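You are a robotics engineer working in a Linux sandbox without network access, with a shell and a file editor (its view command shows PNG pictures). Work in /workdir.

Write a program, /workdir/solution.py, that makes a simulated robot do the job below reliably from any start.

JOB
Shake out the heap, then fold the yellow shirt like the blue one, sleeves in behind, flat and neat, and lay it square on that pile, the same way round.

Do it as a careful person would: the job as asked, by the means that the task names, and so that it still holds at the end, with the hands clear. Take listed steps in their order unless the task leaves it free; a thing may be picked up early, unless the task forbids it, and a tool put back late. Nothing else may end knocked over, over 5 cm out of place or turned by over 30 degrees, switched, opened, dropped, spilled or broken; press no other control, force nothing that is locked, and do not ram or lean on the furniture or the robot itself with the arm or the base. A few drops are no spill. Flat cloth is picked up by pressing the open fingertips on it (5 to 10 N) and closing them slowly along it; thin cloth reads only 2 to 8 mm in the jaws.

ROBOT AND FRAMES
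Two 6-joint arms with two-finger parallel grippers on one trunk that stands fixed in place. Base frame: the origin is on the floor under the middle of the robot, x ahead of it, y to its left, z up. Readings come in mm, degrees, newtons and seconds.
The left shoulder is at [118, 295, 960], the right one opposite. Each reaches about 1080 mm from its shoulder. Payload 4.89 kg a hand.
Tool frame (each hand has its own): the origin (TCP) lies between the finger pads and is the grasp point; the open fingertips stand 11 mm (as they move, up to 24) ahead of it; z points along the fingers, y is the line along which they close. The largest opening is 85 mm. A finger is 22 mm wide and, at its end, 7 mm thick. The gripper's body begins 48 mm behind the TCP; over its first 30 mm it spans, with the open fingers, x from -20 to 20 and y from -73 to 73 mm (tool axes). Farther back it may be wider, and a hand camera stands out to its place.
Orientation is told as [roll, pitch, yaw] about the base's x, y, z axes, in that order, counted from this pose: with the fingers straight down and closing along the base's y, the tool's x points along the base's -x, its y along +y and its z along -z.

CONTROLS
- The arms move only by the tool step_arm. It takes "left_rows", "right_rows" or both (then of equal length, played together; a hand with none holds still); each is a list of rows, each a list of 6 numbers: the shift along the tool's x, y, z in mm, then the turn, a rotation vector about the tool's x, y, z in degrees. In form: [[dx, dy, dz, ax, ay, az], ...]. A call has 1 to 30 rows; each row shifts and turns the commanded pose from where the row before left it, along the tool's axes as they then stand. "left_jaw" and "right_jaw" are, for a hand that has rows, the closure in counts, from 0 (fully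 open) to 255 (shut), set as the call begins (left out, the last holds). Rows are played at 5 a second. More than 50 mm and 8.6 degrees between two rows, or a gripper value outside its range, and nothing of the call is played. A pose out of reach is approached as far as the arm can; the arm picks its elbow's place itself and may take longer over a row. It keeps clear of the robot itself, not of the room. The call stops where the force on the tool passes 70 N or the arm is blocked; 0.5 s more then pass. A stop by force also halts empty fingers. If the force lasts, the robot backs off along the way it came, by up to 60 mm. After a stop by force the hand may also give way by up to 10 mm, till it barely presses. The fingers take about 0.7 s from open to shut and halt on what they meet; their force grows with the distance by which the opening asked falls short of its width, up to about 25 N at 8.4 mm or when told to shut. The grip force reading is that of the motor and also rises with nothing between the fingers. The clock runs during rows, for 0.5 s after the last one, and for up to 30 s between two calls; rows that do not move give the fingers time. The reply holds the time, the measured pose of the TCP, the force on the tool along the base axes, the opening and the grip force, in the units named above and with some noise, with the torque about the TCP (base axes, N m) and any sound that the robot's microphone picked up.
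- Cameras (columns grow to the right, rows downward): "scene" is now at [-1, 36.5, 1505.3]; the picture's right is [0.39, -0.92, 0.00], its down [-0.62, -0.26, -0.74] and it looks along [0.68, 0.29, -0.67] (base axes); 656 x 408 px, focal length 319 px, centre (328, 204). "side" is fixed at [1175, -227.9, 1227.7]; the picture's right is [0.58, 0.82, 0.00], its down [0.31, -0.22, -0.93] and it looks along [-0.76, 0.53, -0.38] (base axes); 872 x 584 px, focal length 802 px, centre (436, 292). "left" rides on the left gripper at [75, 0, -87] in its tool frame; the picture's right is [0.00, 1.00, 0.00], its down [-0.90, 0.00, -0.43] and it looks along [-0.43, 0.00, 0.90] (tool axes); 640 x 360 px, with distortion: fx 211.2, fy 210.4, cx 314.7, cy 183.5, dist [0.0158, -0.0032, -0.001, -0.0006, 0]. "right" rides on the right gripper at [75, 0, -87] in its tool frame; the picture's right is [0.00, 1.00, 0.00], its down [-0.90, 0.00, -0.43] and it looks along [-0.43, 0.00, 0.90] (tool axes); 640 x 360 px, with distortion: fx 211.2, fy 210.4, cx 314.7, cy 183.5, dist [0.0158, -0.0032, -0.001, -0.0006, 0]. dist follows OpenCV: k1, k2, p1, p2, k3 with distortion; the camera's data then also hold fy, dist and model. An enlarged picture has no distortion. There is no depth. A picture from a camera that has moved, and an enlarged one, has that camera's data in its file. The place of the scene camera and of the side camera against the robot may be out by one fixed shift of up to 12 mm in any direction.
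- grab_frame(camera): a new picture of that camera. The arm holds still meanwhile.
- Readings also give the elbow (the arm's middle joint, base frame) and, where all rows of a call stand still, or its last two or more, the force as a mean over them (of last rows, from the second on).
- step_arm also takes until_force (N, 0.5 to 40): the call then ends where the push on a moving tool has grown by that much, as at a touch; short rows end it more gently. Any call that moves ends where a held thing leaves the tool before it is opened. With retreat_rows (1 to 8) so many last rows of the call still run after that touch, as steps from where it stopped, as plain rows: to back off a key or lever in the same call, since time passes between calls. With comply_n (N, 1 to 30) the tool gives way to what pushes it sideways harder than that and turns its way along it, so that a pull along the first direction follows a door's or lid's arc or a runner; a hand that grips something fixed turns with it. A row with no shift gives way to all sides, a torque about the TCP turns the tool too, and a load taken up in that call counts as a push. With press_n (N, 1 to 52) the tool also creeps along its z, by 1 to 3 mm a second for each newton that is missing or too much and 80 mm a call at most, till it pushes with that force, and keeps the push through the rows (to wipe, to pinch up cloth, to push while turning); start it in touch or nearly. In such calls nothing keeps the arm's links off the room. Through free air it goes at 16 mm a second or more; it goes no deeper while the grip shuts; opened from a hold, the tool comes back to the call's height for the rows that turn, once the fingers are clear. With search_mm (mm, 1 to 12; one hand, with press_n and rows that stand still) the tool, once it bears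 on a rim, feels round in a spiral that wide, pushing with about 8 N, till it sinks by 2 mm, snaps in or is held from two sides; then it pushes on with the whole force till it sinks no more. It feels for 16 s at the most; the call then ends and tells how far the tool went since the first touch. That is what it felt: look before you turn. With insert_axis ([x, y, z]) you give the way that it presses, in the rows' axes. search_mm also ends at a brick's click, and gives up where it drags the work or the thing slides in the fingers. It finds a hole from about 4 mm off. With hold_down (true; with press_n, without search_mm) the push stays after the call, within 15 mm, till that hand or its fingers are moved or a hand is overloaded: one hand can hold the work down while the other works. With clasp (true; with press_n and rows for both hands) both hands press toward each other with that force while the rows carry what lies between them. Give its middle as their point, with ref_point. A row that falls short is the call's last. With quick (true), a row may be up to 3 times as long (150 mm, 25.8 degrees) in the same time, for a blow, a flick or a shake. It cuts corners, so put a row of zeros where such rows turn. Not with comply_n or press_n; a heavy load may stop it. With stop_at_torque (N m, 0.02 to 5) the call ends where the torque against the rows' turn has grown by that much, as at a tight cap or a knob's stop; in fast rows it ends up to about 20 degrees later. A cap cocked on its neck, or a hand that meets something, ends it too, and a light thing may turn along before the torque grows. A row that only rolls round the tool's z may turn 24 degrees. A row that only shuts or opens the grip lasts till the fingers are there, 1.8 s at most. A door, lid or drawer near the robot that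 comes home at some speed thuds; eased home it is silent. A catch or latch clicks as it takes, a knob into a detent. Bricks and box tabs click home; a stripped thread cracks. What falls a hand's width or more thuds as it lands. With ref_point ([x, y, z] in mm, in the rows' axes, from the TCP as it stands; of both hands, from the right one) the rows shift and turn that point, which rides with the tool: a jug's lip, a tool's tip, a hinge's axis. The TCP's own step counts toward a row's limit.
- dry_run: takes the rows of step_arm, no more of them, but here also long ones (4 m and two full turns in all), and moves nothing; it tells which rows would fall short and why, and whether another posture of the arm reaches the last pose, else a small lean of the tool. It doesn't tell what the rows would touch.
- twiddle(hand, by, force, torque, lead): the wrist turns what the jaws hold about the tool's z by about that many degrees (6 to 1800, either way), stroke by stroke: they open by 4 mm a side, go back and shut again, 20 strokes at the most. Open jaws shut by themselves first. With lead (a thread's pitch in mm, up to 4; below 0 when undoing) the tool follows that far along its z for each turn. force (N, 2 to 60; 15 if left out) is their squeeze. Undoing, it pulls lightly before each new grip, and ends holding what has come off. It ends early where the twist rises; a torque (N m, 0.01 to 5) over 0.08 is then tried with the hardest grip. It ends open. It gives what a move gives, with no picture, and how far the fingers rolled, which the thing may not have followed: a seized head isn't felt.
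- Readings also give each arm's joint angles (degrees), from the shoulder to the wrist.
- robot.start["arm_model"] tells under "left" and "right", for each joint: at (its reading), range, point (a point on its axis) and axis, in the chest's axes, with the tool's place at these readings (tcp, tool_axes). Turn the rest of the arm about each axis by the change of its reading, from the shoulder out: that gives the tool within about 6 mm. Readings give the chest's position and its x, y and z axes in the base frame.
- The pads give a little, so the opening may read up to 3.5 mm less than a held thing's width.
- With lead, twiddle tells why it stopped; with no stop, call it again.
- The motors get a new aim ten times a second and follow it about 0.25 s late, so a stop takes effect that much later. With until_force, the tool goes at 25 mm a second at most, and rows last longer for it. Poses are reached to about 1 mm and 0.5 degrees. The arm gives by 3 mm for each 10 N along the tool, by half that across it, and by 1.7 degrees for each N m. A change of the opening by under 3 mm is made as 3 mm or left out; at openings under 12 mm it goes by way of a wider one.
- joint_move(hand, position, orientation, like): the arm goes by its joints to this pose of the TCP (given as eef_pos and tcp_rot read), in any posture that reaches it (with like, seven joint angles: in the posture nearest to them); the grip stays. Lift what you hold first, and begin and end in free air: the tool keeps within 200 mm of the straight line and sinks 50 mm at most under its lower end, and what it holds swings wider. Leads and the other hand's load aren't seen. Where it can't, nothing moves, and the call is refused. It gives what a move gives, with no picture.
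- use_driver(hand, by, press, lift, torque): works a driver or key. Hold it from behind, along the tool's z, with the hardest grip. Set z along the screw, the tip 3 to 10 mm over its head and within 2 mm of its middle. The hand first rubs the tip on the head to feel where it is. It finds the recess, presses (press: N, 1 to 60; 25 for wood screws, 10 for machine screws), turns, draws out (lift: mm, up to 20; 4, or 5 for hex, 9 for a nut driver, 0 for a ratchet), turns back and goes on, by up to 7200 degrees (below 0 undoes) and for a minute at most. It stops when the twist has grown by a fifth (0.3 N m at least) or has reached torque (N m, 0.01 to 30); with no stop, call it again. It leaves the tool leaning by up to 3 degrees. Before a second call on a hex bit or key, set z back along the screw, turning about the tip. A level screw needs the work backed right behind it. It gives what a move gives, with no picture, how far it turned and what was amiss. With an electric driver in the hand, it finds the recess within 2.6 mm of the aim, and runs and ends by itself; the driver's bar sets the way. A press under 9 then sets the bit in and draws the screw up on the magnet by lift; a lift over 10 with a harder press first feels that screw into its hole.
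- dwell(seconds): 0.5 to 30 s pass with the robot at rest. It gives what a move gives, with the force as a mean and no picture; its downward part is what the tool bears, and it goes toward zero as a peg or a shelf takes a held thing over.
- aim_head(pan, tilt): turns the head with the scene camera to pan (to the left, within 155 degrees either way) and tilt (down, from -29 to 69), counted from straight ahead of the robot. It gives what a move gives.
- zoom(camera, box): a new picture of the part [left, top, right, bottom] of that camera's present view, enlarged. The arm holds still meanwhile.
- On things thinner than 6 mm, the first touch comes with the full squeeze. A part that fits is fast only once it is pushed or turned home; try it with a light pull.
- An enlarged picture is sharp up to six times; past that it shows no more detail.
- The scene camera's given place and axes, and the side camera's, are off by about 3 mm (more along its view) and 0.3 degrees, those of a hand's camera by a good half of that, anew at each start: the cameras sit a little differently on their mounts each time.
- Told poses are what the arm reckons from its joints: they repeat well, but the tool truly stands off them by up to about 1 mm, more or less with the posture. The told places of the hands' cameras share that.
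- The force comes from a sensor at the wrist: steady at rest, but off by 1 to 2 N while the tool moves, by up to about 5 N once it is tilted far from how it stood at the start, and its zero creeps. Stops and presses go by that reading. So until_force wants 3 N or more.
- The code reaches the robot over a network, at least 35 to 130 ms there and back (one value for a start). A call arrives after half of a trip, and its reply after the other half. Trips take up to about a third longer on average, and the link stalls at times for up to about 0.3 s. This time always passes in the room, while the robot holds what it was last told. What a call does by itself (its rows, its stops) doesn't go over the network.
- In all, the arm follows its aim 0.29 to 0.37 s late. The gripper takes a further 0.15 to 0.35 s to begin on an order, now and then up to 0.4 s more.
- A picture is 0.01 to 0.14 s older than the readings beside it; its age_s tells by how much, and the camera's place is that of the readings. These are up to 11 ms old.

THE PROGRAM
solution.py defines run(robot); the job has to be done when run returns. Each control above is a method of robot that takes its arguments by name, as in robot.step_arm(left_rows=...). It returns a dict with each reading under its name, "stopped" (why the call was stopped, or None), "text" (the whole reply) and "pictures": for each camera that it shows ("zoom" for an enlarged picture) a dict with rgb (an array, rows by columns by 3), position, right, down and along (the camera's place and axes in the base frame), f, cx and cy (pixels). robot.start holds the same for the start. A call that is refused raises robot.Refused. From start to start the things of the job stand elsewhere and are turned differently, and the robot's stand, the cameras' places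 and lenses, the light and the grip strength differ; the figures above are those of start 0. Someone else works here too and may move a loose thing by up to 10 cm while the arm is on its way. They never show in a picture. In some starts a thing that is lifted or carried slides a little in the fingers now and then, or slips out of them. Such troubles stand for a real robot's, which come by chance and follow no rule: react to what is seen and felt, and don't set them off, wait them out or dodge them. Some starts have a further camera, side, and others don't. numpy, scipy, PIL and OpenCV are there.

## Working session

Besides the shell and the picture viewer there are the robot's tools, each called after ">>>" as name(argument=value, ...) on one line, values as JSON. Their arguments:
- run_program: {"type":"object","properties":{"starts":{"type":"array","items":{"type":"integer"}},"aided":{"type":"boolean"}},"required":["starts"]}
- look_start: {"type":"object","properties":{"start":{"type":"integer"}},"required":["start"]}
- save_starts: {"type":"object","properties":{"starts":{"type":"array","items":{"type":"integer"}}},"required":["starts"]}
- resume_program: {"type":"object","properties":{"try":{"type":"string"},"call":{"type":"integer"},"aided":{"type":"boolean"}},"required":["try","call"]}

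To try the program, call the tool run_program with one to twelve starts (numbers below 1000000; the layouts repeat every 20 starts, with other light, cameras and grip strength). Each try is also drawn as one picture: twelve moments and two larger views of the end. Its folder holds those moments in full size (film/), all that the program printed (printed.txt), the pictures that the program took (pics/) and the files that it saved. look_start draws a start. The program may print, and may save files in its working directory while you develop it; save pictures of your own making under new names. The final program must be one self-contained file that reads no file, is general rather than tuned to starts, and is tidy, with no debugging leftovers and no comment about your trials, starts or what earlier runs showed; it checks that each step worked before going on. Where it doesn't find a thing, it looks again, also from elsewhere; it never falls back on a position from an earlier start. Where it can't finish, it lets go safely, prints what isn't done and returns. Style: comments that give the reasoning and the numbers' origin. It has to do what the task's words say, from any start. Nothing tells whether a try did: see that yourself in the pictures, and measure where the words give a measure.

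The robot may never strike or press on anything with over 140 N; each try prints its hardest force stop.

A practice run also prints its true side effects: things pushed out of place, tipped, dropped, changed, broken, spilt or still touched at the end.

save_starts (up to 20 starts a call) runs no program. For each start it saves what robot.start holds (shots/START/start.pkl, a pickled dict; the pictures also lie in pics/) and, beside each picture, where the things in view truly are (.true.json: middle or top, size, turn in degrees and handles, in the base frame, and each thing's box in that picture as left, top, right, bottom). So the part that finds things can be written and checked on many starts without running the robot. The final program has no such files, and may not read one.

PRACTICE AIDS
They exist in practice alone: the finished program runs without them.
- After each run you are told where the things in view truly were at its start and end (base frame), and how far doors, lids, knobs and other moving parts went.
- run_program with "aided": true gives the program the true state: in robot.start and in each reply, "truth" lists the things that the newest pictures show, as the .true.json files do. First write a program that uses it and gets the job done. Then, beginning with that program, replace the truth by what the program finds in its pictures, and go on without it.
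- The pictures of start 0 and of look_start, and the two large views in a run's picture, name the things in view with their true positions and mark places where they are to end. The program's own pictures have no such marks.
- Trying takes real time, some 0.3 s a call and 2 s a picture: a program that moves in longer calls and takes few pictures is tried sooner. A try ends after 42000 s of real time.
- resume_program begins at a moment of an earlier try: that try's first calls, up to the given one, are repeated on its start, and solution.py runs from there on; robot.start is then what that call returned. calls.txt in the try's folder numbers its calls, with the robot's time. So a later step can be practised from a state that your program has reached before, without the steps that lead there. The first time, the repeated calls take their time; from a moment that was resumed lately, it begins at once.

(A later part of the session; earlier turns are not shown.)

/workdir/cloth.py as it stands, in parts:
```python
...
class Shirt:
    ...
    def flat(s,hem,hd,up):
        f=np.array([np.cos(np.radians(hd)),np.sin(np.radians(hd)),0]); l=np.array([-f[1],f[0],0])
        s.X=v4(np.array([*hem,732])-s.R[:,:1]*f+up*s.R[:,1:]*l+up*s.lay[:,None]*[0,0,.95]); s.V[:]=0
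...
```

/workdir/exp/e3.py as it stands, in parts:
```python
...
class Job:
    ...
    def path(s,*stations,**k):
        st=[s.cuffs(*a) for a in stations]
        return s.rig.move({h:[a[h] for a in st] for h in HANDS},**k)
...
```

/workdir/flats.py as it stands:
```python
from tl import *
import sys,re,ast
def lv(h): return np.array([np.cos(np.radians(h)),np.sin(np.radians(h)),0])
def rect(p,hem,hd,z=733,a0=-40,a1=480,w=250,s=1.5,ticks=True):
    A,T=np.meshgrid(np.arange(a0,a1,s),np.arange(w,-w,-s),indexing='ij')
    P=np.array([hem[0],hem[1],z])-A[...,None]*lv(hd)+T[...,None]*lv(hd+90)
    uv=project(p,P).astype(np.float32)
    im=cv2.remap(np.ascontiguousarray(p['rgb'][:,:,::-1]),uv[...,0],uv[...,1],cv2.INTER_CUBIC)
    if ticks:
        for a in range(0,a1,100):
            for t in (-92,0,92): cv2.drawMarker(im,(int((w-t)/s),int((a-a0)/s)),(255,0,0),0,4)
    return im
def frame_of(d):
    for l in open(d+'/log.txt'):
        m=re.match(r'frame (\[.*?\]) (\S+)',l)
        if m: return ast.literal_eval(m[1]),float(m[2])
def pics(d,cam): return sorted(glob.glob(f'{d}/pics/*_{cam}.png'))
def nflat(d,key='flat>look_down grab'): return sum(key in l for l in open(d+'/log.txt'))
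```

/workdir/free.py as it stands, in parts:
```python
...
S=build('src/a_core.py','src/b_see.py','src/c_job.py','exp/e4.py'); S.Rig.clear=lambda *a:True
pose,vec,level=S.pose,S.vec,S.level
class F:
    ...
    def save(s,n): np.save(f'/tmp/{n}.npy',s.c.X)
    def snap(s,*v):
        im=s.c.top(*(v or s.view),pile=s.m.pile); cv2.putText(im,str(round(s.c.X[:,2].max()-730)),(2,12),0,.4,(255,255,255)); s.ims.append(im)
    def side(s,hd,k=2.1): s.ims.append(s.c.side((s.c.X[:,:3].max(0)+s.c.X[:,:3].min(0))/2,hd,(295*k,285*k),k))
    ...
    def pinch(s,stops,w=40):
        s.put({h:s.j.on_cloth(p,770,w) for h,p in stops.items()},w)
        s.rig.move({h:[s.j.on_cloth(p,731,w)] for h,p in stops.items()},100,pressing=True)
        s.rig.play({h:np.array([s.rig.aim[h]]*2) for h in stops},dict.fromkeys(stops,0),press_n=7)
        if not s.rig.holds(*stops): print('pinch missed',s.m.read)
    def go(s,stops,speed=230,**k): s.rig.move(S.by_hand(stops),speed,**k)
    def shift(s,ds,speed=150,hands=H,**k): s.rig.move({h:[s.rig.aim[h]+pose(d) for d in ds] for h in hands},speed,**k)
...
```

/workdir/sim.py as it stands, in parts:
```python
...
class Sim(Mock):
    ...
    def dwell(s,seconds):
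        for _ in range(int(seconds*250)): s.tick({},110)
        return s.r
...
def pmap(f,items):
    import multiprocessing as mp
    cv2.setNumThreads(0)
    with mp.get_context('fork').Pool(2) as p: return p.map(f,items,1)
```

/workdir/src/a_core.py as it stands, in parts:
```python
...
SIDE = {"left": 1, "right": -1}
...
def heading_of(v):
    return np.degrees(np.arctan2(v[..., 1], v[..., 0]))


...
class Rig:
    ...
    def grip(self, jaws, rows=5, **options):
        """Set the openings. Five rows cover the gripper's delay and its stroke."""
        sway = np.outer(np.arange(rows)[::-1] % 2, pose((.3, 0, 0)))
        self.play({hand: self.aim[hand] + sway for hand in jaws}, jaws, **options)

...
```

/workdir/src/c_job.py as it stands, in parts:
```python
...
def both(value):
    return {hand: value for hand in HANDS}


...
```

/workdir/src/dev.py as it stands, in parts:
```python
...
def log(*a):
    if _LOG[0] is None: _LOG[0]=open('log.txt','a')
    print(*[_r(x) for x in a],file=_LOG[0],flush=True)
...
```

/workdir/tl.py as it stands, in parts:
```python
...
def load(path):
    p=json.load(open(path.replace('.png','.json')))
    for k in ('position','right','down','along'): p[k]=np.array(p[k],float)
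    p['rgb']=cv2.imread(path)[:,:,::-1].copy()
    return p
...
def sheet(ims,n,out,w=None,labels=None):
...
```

View /workdir/v/a.png

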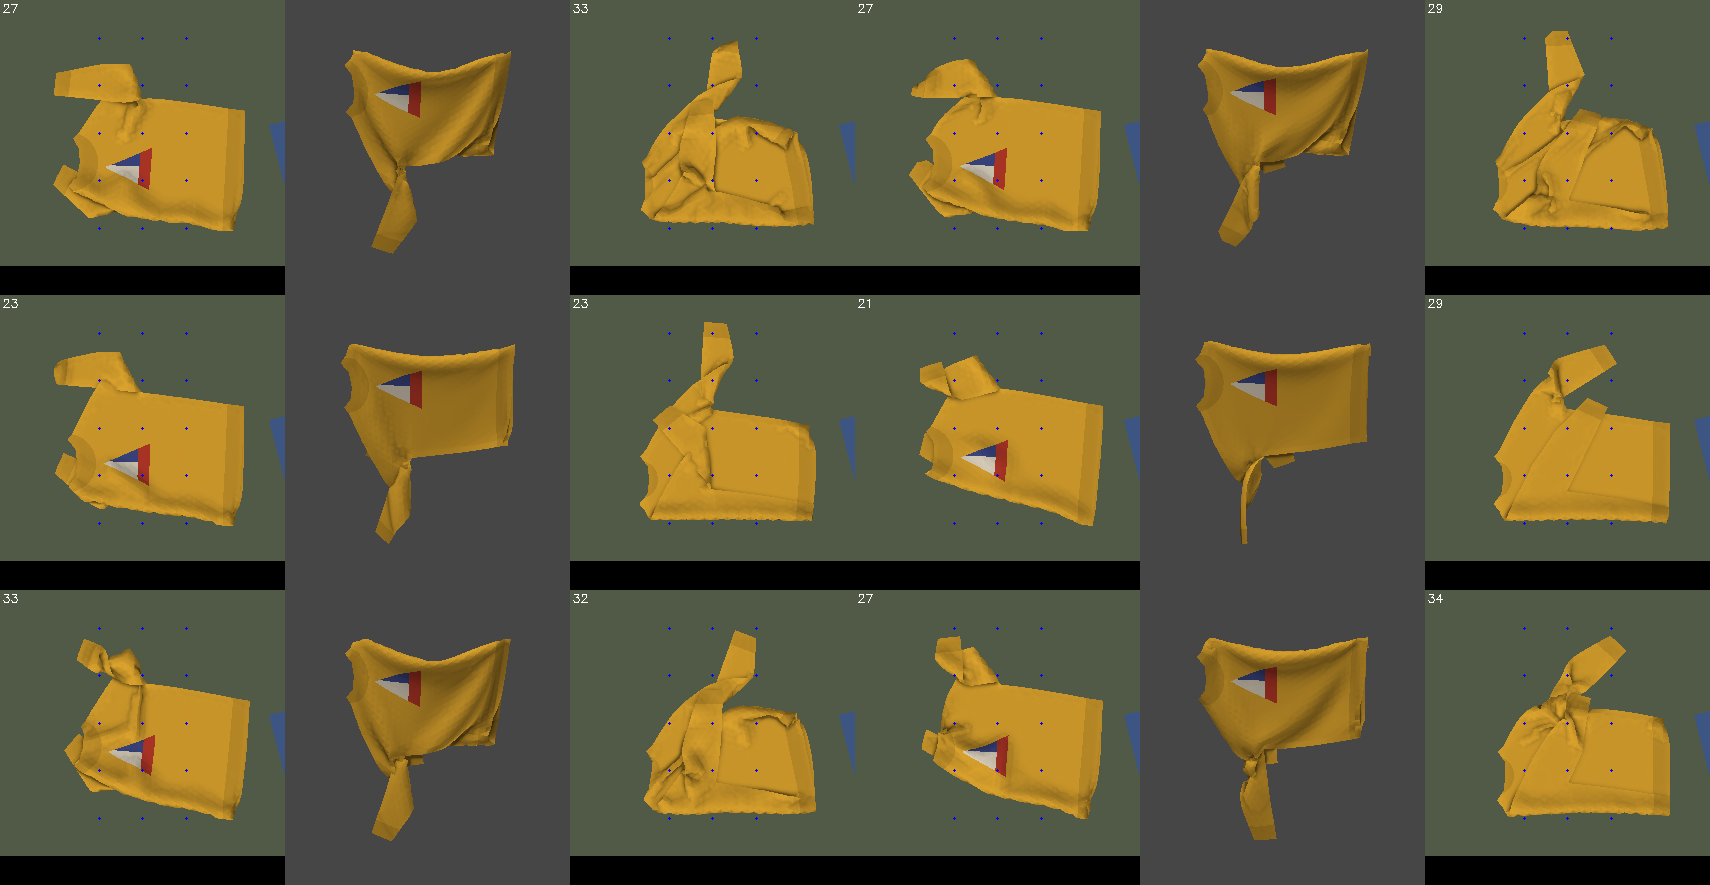

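```bash
cd /workdir; cat > /tmp/v1.py <<'E'
import sys; sys.path.insert(0,'/workdir')
from flats import *
ims=[];lab=[]
for k in (0,13,3,7,6,9):
    d=f'runs/010_start{k}'; P=pics(d,'left'); 
    L=[l for l in open(d+'/log.txt') if 'grab' in l and "'left'" in l]
    I=[j for j,l in enumerate(L) if 'flat>' in l]; hem,hd=frame_of(d)
    for i in (I+[I[-1]]*3)[:3]: ims.append(rect(load(P[i+1]),hem,hd,a0=-40,a1=440,w=225,s=1.6)); lab.append(k)
sheet(ims,6,'v/a.png',labels=lab)
E
python3 /tmp/v1.py; grep -E "shake_out|lay_by|lay_face" runs/010_start13/log.txt | grep step | cut -c1-260
```

```text
#37 shake_out>carry step 8 {'quick': True} t=69.0 real=2482 | l [675, 558, 1247] [0, -45, -35] F[2.7, -1.4, -0.7] w2.4 | r [679, -162, 1247] [0, -45, 50] F[0.8, 1.7, -0.4] w2.9 
#38 shake_out>snap step 12 {'quick': True} t=72.2 real=2652 | l [676, 558, 1246] [0, -45, -35] F[2.3, -0.7, -0.7] w2.4 | r [679, -162, 1247] [0, -45, 50] F[0.3, 1.7, -0.4] w2.9 
#40 shake_out>snap step 22 {'quick': True} t=77.4 real=2921 | l [676, 558, 1247] [0, -45, -35] F[2.3, -0.9, -0.5] w2.4 | r [678, -162, 1248] [0, -45, 50] F[1.1, 0.6, -0.9] w2.9 
#42 lay_by_cuffs>carry step 15 {'quick': True} t=81.4 real=3126 | l [901, 601, 835] [0, 0, -35] F[-0.1, 0.1, 0.6] w2.4 | r [896, 87, 834] [0, -24, 50] F[0.2, 0.4, 0.0] w2.9 
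#43 lay_by_cuffs>grip step 3 {'left_jaw': 0, 'right_jaw': 0} t=83.9 real=3205 | l [900, 601, 834] [0, 0, -35] F[0.5, 0.0, 0.3] w84.8 | r [896, 87, 834] [0, -24, 50] F[0.5, 0.1, -0.1] w85.1 
#44 lay_face_down>take_hem>look_down>go step 5 {'quick': True, 'left_jaw': 0} t=85.8 real=3212 | l [738, 347, 1063] [0, 9, 0] F[-0.6, -0.1, 0.6] w84.8 | r [493, -228, 1106] [0, 0, 30] F[0.6, 0.1, -0.3] w85.1 
#46 lay_face_down>take_hem>pinch>go step 6 {'quick': True, 'left_jaw': 123, 'right_jaw': 123} t=88.8 real=3222 | l [657, 442, 768] [0, 0, 90] F[0.1, 0.3, 0.5] w44.8 | r [659, 230, 767] [0, 0, 90] F[0.9, -0.5, -0.3] w44.5 
#47 lay_face_down>take_hem>pinch step 2 {} t=90.1 real=3252 | l [658, 442, 754] [0, 0, 90] F[-0.7, 0.0, 4.6] w44.8 | r [659, 233, 754] [0, 0, 90] F[-0.1, -1.5, 5.3] w44.8 
#48 lay_face_down>take_hem>pinch>grip step 5 {'left_jaw': 255, 'right_jaw': 255} t=93.2 real=3382 | l [659, 442, 756] [0, 0, 90] F[1.1, 0.4, 8.3] w4.0 | r [660, 234, 756] [0, 0, 90] F[1.1, -0.7, 8.4] w3.5 
#49 lay_face_down>carry step 13 {'quick': True} t=97.4 real=3550 | l [699, 324, 1294] [0, 0, 90] F[0.0, 0.4, 0.0] w4.0 | r [692, 105, 1290] [-17, -23, 97] F[0.6, 0.6, 0.1] w3.5 
#51 lay_face_down>carry step 13 {'quick': True} t=101.7 real=3739 | l [764, 168, 768] [0, 0, 0] F[0.6, 0.3, 0.5] w3.5 | r [552, 169, 766] [0, -6, 0] F[0.7, 0.1, 0.2] w3.5 
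#52 lay_face_down>let_go>grip step 2 {'left_jaw': 165, 'right_jaw': 165} t=104.4 real=3794 | l [764, 168, 768] [0, 0, 0] F[0.6, 0.7, 0.7] w29.6 | r [552, 169, 766] [0, -6, 0] F[0.2, -0.1, 0.0] w30.4 
#53 lay_face_down>take_hem>look_down>go step 6 {'quick': True, 'left_jaw': 0} t=106.6 real=3805 | l [659, 168, 1062] [0, 10, -90] F[0.0, -0.1, -0.2] w85.1 | r [493, -230, 1101] [0, 0, 30] F[0.9, 0.2, -0.5] w30.4 
#55 lay_face_down>take_hem>pinch>go step 8 {'quick': True, 'left_jaw': 123, 'right_jaw': 123} t=110.0 real=3840 | l [554, 172, 769] [0, -6, -1] F[0.5, 0.1, 0.4] w44.0 | r [770, 167, 767] [0, 6, 179] F[0.5, 0.1, 0.3] w44.5 
#56 lay_face_down>take_hem>pinch step 2 {} t=111.1 real=3867 | l [554, 172, 754] [0, -6, -1] F[0.4, 0.7, 5.9] w44.5 | r [770, 167, 755] [0, 6, 179] F[0.0, -0.5, 5.2] w44.8 
#57 lay_face_down>take_hem>pinch>grip step 5 {'left_jaw': 255, 'right_jaw': 255} t=115.0 real=4050 | l [555, 172, 757] [0, -6, -1] F[-0.5, 0.9, 10.1] w4.5 | r [771, 168, 757] [0, 6, 179] F[0.3, 0.5, 8.3] w4.0 
#58 lay_face_down>carry step 16 {'quick': True} t=119.8 real=4247 | l [700, 327, 1294] [0, 0, -90] F[-0.5, -0.1, 0.3] w4.0 | r [696, 104, 1290] [-16, -23, 97] F[0.5, 0.9, -0.6] w4.0 
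#60 lay_face_down>carry step 17 {'quick': True} t=124.1 real=4438 | l [1005, 262, 767] [15, 0, -110] F[0.4, 0.0, 0.3] w4.0 | r [931, 52, 766] [-16, -17, 75] F[-0.4, 0.7, -0.5] w3.5 
#61 lay_face_down>let_go>grip step 2 {'left_jaw': 165, 'right_jaw': 165} t=125.8 real=4500 | l [1005, 262, 767] [15, 0, -110] F[0.7, 0.0, 0.0] w30.1 | r [931, 52, 765] [-16, -17, 75] F[0.1, 0.5, -0.4] w29.6 
```

View /workdir/v/a.png

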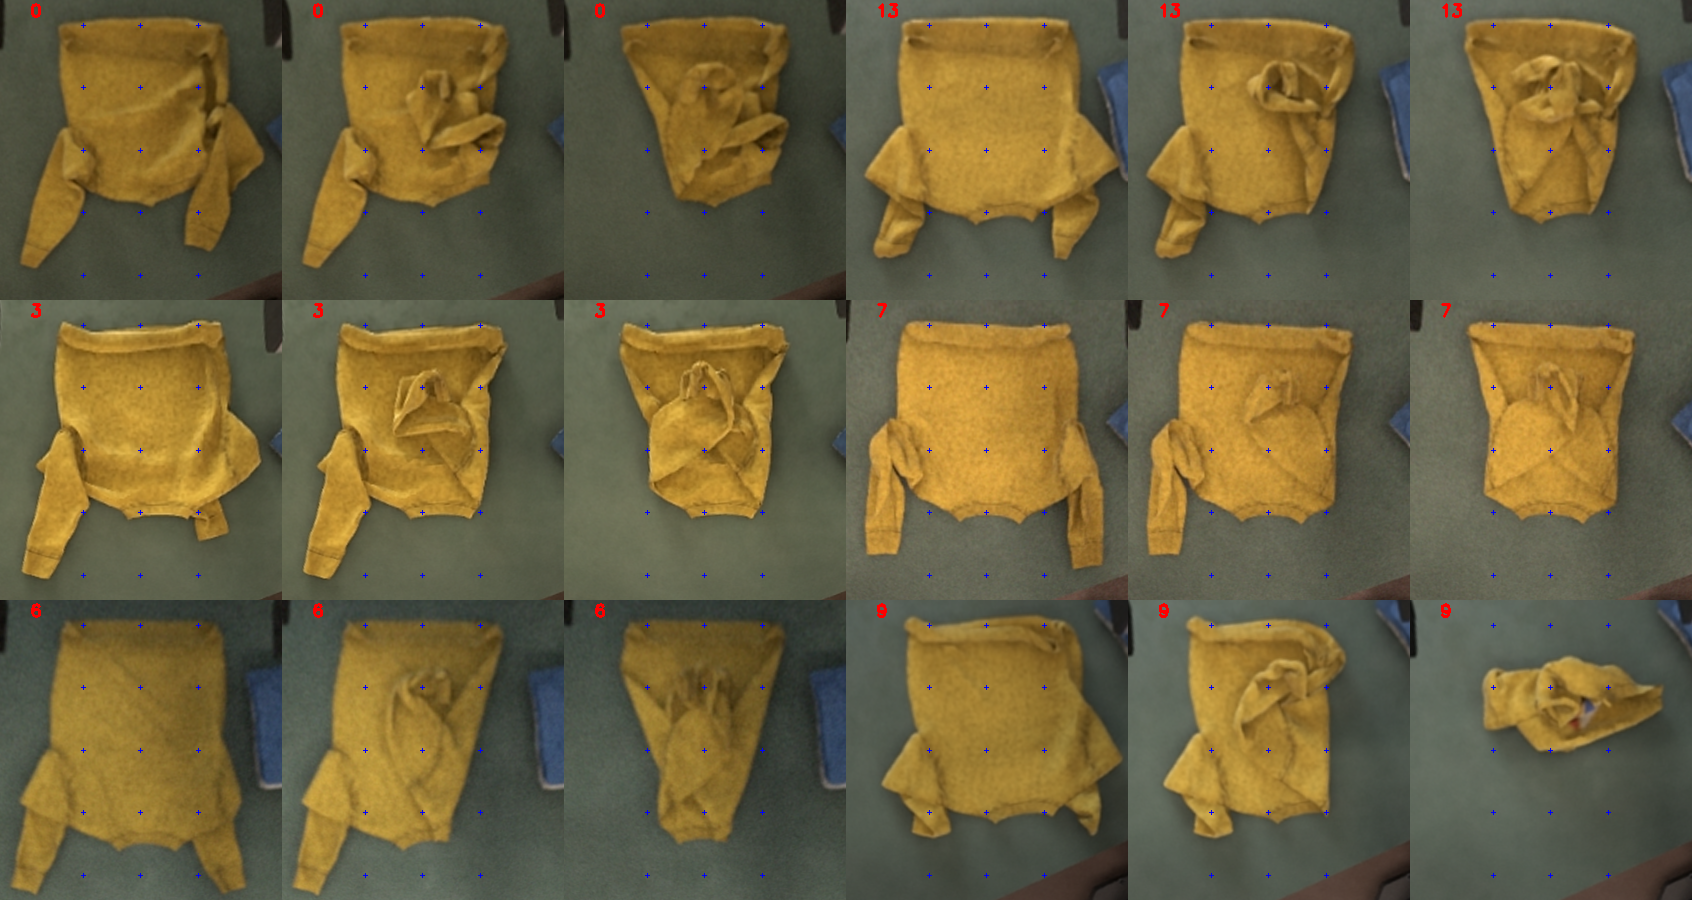

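```bash
cd /workdir
cat > /tmp/v1.py <<'E'
import sys; sys.path.insert(0,'/workdir')
from flats import *
ims=[];lab=[]
for k,sel in ((12,range(5)),(7,[3]),(10,range(5)),(3,[3]),(2,range(5)),(13,[3])):
    d=f'runs/010_start{k}'; P=pics(d,'left'); 
    L=[l for l in open(d+'/log.txt') if 'grab' in l and "'left'" in l]
    I=[j for j,l in enumerate(L) if 'flat>' in l]; hem,hd=frame_of(d)
    for i in sel: ims.append(rect(load(P[(I+[I[-1]]*5)[i]+1]),hem,hd,a0=-40,a1=420,w=205,s=1.6)); lab.append(k)
sheet(ims,6,'v/a.png',labels=lab)
E
python3 /tmp/v1.py; grep -h -o "lies_open': [0-9.]*" runs/010_start7/log.txt | tr '\n' ' '; grep -h -o "top_z': [0-9.]*" runs/010_start7/log.txt | tr '\n' ' '
```

```text
lies_open': 0.2 lies_open': 0.2 lies_open': 0.2 lies_open': 0.2 lies_open': 0.2 lies_open': 0.2 lies_open': 0.2 lies_open': 0.2 lies_open': 0.09 lies_open': 0.09 lies_open': 0.09 lies_open': 0.09 lies_open': 0.1 lies_open': 0.1 lies_open': 0.21 lies_open': 0.18 lies_open': 0.63 lies_open': 0.13 lies_open': 0.52 lies_open': 0.13 lies_open': 0.71 lies_open': 0.59 lies_open': 0.59 lies_open': 0.46 lies_open': 0.46 lies_open': 0.44 lies_open': 0.45 top_z': 818.0 top_z': 818.0 top_z': 818.0 top_z': 818.0 top_z': 818.0 top_z': 818.0 top_z':  top_z': 818.0 top_z': 818.0 top_z': 1625.0 top_z': 1624.0 top_z': 1612.0 top_z': 1612.0 top_z': 1612.0 top_z': 1612.0 top_z': 1273.0 top_z': 1273.0 top_z': 774.0 top_z': 1291.0 top_z': 781.0 top_z': 1300.0 top_z': 772.0 top_z': 838.0 top_z': 765.0 top_z': 841.0 top_z': 784.0 top_z': 784.0 top_z': 784.0 
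```

View /workdir/v/a.png

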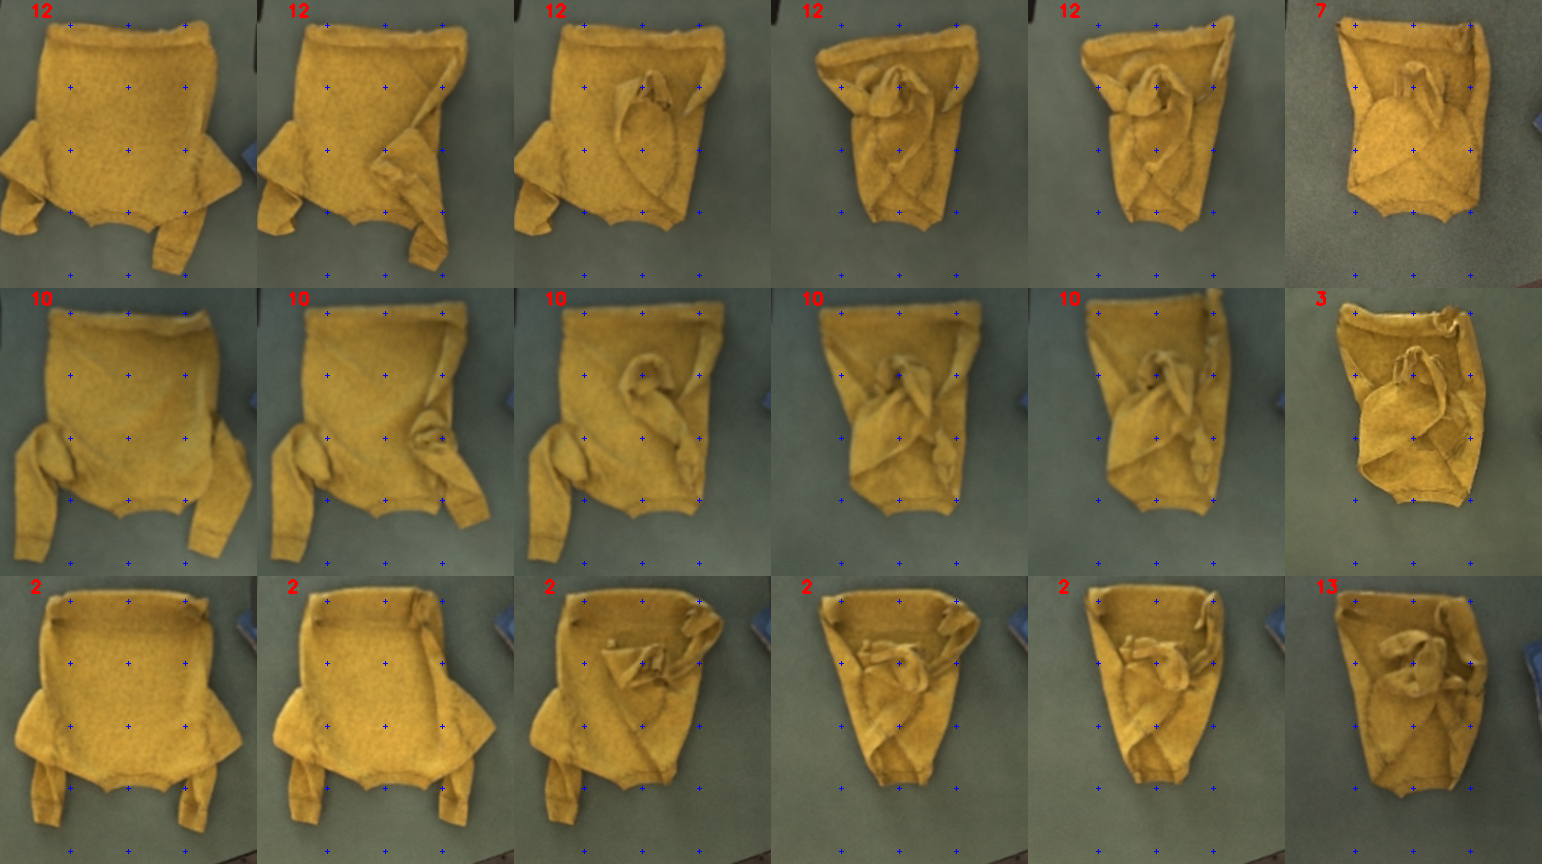

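```bash
cd /workdir
export OMP_NUM_THREADS=1 OPENBLAS_NUM_THREADS=1; cat > /tmp/t9.py <<'E'
import sys; sys.path.insert(0,'/workdir')
from free import *
def one(v):
    name,src,c,hf,over,mut=v; f=F(src,c=c,mut=mut); c=f.c
    if src is None: c.flat((700,90),-90,1); f.m.dwell(.2)
    sg=1 if c.at(10,120)[0]>660 else -1; f.view=((720,270),0,(440,500),1.75)
    def at(a,t):
        w=np.exp(-np.sum((c.R-(a,sg*t))**2,1)/120); return w@c.X[:,:3]/w.sum()
    hem,sh=at(14,86),at(336,86); L=324; hd=S.heading_of(sh-hem); f.pinch({'left':pose(sh,hd),'right':pose(hem,hd)},30)
    def st(x,z,tl=0,y=0): return {'left':pose((x,120+L+y,730+z),90,0,-tl),'right':pose((x,120+y,730+z),90,0,-tl)}
    x0=630; dy=120
    f.go([st(hem[0],40),st(hem[0]-60,250),st(x0+130,530,0,-dy)],330,smooth=4,rest=3); f.ims.append(c.side(vec(700,160,1030),0,(528,600),2.1))
    f.go([st(x0+140,450,0,-dy),st(x0+110,310),st(x0-over,hf),st(x0+176,30,-25),st(x0+176,16,-25)],220,smooth=1)
    f.rig.grip(S.both(24),2); f.shift([(15,0,10),(20,0,70)]); f.snap(); f.save('s7'+name)
    f.ims.append(c.side(vec(720,270,730),180,(440,500),1.75,-90))
    return f.ims
R=pmap(one,[('a',None,13,176,0,.45),('b',None,13,160,20,.45),('g','s2g',11,160,0,.45),('i','s2i',15,160,20,.45),('e','s2e',13,145,0,.45),('c',None,13,160,20,.3)]); sheet(sum(R,[]),6,'/workdir/v/a.png')
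E
time python3 /tmp/t9.py
```

```text
real	0m56.125s
user	1m50.285s
sys	0m0.171s
```

View /workdir/v/a.png

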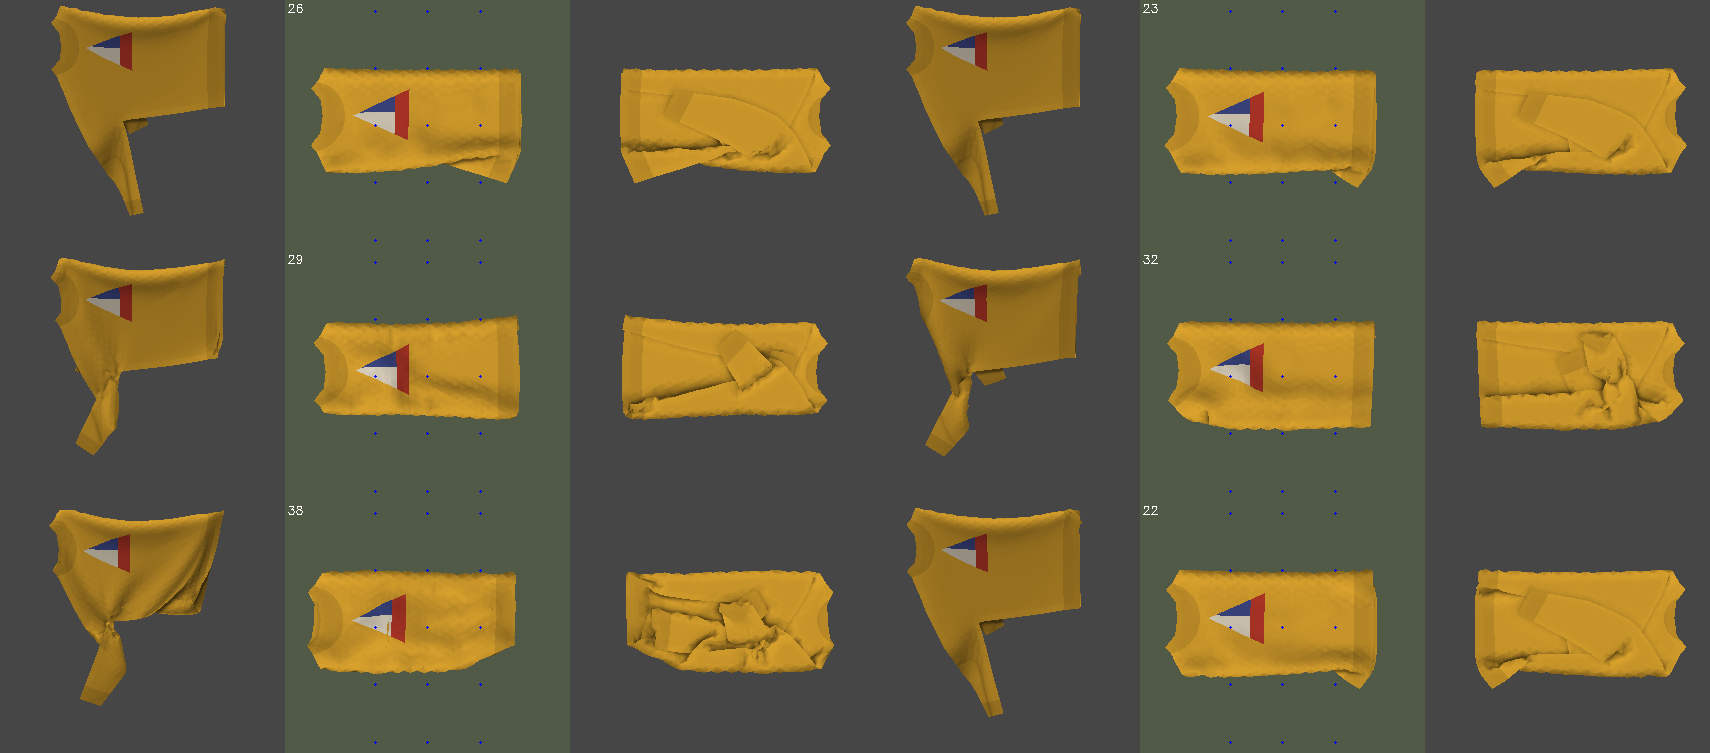

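```bash
cd /workdir
export OMP_NUM_THREADS=1 OPENBLAS_NUM_THREADS=1; cat > /tmp/t10.py <<'E'
import sys; sys.path.insert(0,'/workdir')
from free import *
def one(v):
    name,src,c,path,half,tilt=v; f=F(src,c=c,mut=.35); c=f.c
    if src is None: c.flat((700,90),-90,1); f.m.dwell(.2)
    sg=1 if c.at(10,120)[0]>660 else -1; f.view=((720,270),0,(440,500),1.75)
    def at(a,t):
        w=np.exp(-np.sum((c.R-(a,sg*t))**2,1)/120); return w@c.X[:,:3]/w.sum()
    hem,sh=at(14,86),at(336,86); L=326; hd=S.heading_of(sh-hem); f.pinch({'left':pose(sh,hd),'right':pose(hem,hd)},30)
    def st(x,z,tl=0,y=0): return {'left':pose((x,120+L+y,730+z),90,0,-tl),'right':pose((x,120+y,730+z),90,0,-tl)}
    x0=630; dy=120
    f.go([st(hem[0],40),st(hem[0]-60,250),st(x0+path[0][0],530,0,-dy)],330,smooth=4,rest=3)
    f.go([st(x0+x,z,0,-dy*(z>400)) for x,z in path]+[st(x0+176,30,-25),st(x0+176,16,-25)],220,smooth=1)
    f.rig.grip(S.both(24),2); f.shift([(15,0,10),(20,0,70)]); f.snap(); f.save('s7'+name)
    X=c.X; mid=(c.at(178,0)[0]); y=c.at(178,0)[1]; pm,ph=f.m.pm,f.m.ph
    def s2(p,z,hd,tl=0): return {h:pose(vec(*p[:2],730+z)+S.SIDE[h]*half*level(hd+90),hd+90,0,-tl) for h in H}
    f.pinch(s2((mid,y),0,90),44)
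    on=lambda d,z,tl=0:s2(pm+d*level(ph),51+z,ph,tl)
    f.go([s2((mid,y),120,90),s2((mid,y),260,90),on(110,215,tilt*.3)],220,smooth=3,rest=2); f.ims.append(c.side(pm+110*level(ph)+(0,0,120),ph+70,(250,285),1,-20))
    f.go([on(100,175,tilt*.3),on(40,130,tilt*.6),on(-60,40,tilt),on(-72,16,tilt)],150,smooth=2)
    f.rig.grip(S.both(36),2); f.shift([-30*level(ph)+(0,0,10),-40*level(ph)+(0,0,70)]); f.snap(pm,ph,(250,285),1.); f.save('s8'+name)
    return f.ims
A=[(200,450),(170,310),(110,240),(-20,165)]; B=[(160,450),(140,310),(120,230),(40,200),(-20,160)]; C=[(220,450),(190,310),(-20,165)]
R=pmap(one,[('a',None,13,A,68,50),('b',None,13,B,68,0),('g','s2g',11,A,60,50),('i','s2i',15,A,68,50),('c',None,15,C,74,50),('d',None,11,C,68,50)]); sheet(sum(R,[]),6,'/workdir/v/a.png')
E
time python3 /tmp/t10.py
```

```text
real	2m22.650s
user	4m38.869s
sys	0m0.171s
```

View /workdir/v/a.png

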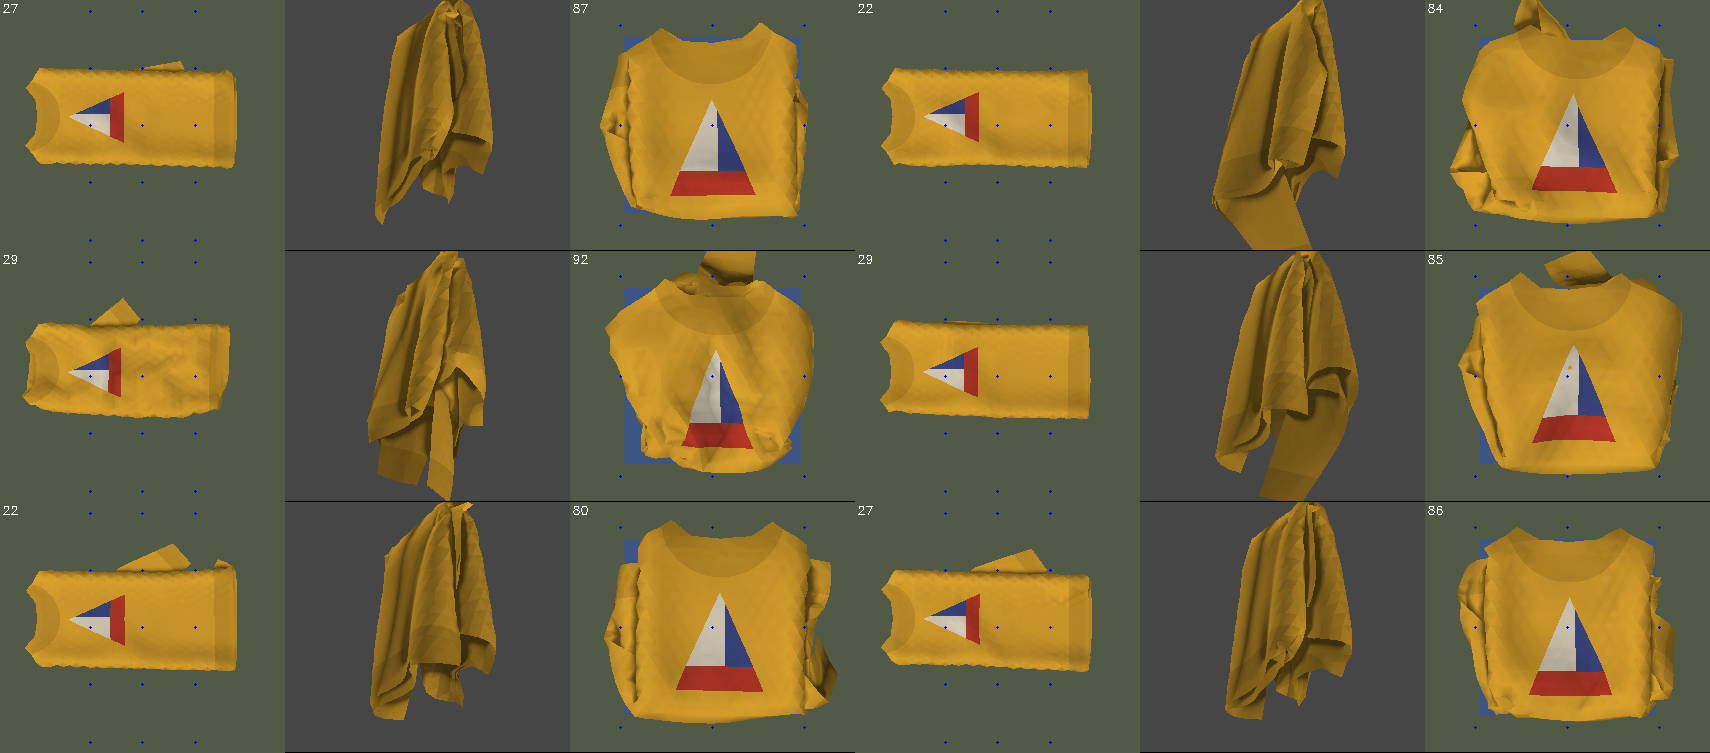

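```bash
cd /workdir
export OMP_NUM_THREADS=1 OPENBLAS_NUM_THREADS=1; cat > /tmp/t11.py <<'E'
import sys; sys.path.insert(0,'/workdir')
from free import *
def one(v):
    name,c,path,dy=v; f=F(None,c=c,mut=.35); c=f.c
    c.flat((560,400),180,-1); f.m.dwell(.2); f.view=((660,400),0,(600,684),2.4)
    def s2(x,z,tl=0,half=100): return {h:pose((x,400+S.SIDE[h]*half,730+z),0,-tl) for h in H}
    f.pinch(s2(560+330,0),32); f.go([s2(560+178,152,30,90),s2(560+30,16,60,90)],200)
    f.rig.grip(S.both(30),2); f.shift([(-25,0,10),(-30,0,70)]); f.snap(); f.save('s9'+name)
    X=c.X; xf=np.percentile(X[abs(X[:,1]-486)<20,0],99); xs=560+25
    f.pinch({'left':pose((xs,486,0),0),'right':pose((xf-16,486,0),0)},40); L=xf-16-xs+2; pm,ph=f.m.pm,f.m.ph
    def st(t,z,tl=0,a=0): return {h:pose(pm+(88-t)*level(ph+90)+(a+S.SIDE[h]*L/2)*level(ph)+(0,0,z),ph+180,0,tl) for h in H}
    f.shift([(0,0,40),(0,-60,250),(0,-60,540)],330); f.go([st(path[0][0],500,0,dy)],330,smooth=5,rest=3); f.ims.append(c.side(pm+(0,0,270),ph+90,(500,570),2))
    f.go([st(x,z,0,dy*(z>400)) for x,z in path]+[st(176,36,25),st(176,26,25)],200,smooth=1)
    f.rig.grip(S.both(34),2); f.shift([-15*level(ph+90)+(0,0,10),-20*level(ph+90)+(0,0,70)]); f.snap(pm,ph,(250,285),1.); f.save('s10'+name)
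    f.ims.append(c.side(pm,ph+180,(250,285),1,-90)); f.ims.append(c.side(pm,ph,(250,285),1,15)); f.ims.append(c.side(pm,ph+200,(250,285),1,20))
    return f.ims
Z=[(20,450),(130,330),(110,230),(40,200),(-20,160)]; Y=[(20,450),(140,320),(-10,170)]
R=pmap(one,[('a',13,Z,0),('b',13,Y,0),('c',15,Z,30),('d',11,Y,30)]); sheet(sum(R,[]),6,'/workdir/v/a.png')
E
time python3 /tmp/t11.py
```

```text
real	3m58.693s
user	6m28.463s
sys	0m0.184s
```

View /workdir/v/a.png

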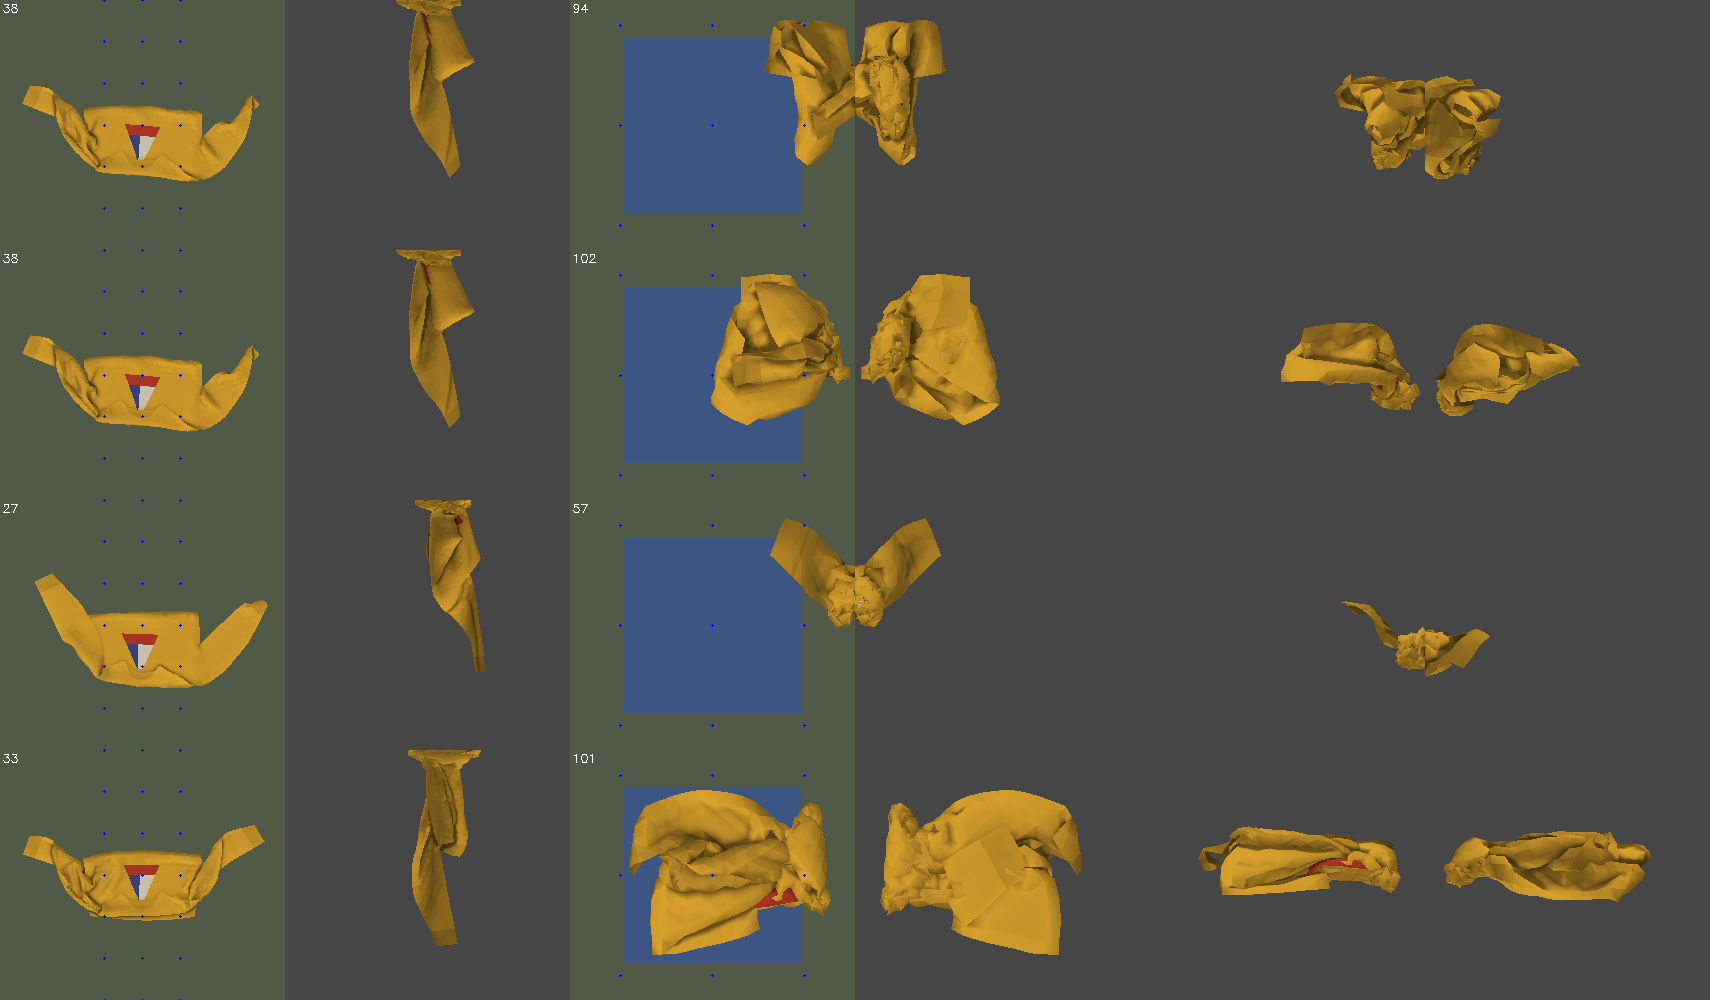

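```bash
cd /workdir; export OMP_NUM_THREADS=1 OPENBLAS_NUM_THREADS=1; cat > /tmp/t11.py <<'E'
import sys; sys.path.insert(0,'/workdir')
from free import *
def one(v):
    name,c,path,dy=v; f=F(None,c=c,mut=.35); c=f.c
    c.flat((800,400),0,-1); a,t=c.R.T; r=7+c.lay*.95; sl=(abs(t)>150)&(abs(t)*.84-a*.545>0); th=np.where(sl,np.pi,np.clip((a-160)/7,0,np.pi))
    A=np.where(sl,342-a,np.minimum(a,160)+r*np.sin(th)-np.maximum(a-182,0)); c.X[:,0]=800-A; c.X[:,2]=739-r*np.cos(th); f.m.dwell(.5)
    f.view=((700,400),0,(600,684),2.4); f.snap()
    X=c.X; xf=np.percentile(X[abs(X[:,1]-314)<20,0],1)+14; xs=800-14
    f.pinch({'left':pose((xs,314,0),180),'right':pose((xf,314,0),0)},36); L=xs-xf+2; pm,ph=f.m.pm,f.m.ph
    def st(t,z,tl=0,a=0): return {h:pose(pm+(88-t)*level(ph+90)+(a+S.SIDE[h]*L/2)*level(ph)+(0,0,z),ph+180*(h=='left'),0,tl*S.SIDE[h]) for h in H}
    f.shift([(0,0,40),(0,60,250),(0,60,540)],330); f.go([st(path[0][0],500,0,dy)],330,smooth=6,rest=2); f.ims.append(c.side(pm+(0,0,270),ph-90,(500,570),2))
    f.go([st(x,z,0,dy*(z>400)) for x,z in path]+[st(176,36,25),st(176,26,25)],200,smooth=1)
    f.rig.grip(S.both(34),2); f.shift([-15*level(ph+90)+(0,0,10),-20*level(ph+90)+(0,0,70)]); f.snap(pm,ph,(250,285),1.); f.save('s10'+name)
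    f.ims.append(c.side(pm,ph+180,(250,285),1,-90)); f.ims.append(c.side(pm,ph,(250,285),1,15)); f.ims.append(c.side(pm,ph+200,(250,285),1,20))
    return f.ims
Z=[(20,450),(130,330),(110,230),(40,200),(-20,160)]; Y=[(20,450),(140,320),(-10,170)]
R=pmap(one,[('a',13,Z,0),('b',13,Y,0),('c',15,Z,30),('d',11,Y,30)]); sheet(sum(R,[]),6,'/workdir/v/a.png')
E
time python3 /tmp/t11.py
```

```text
real	0m55.139s
user	1m48.869s
sys	0m0.135s
```

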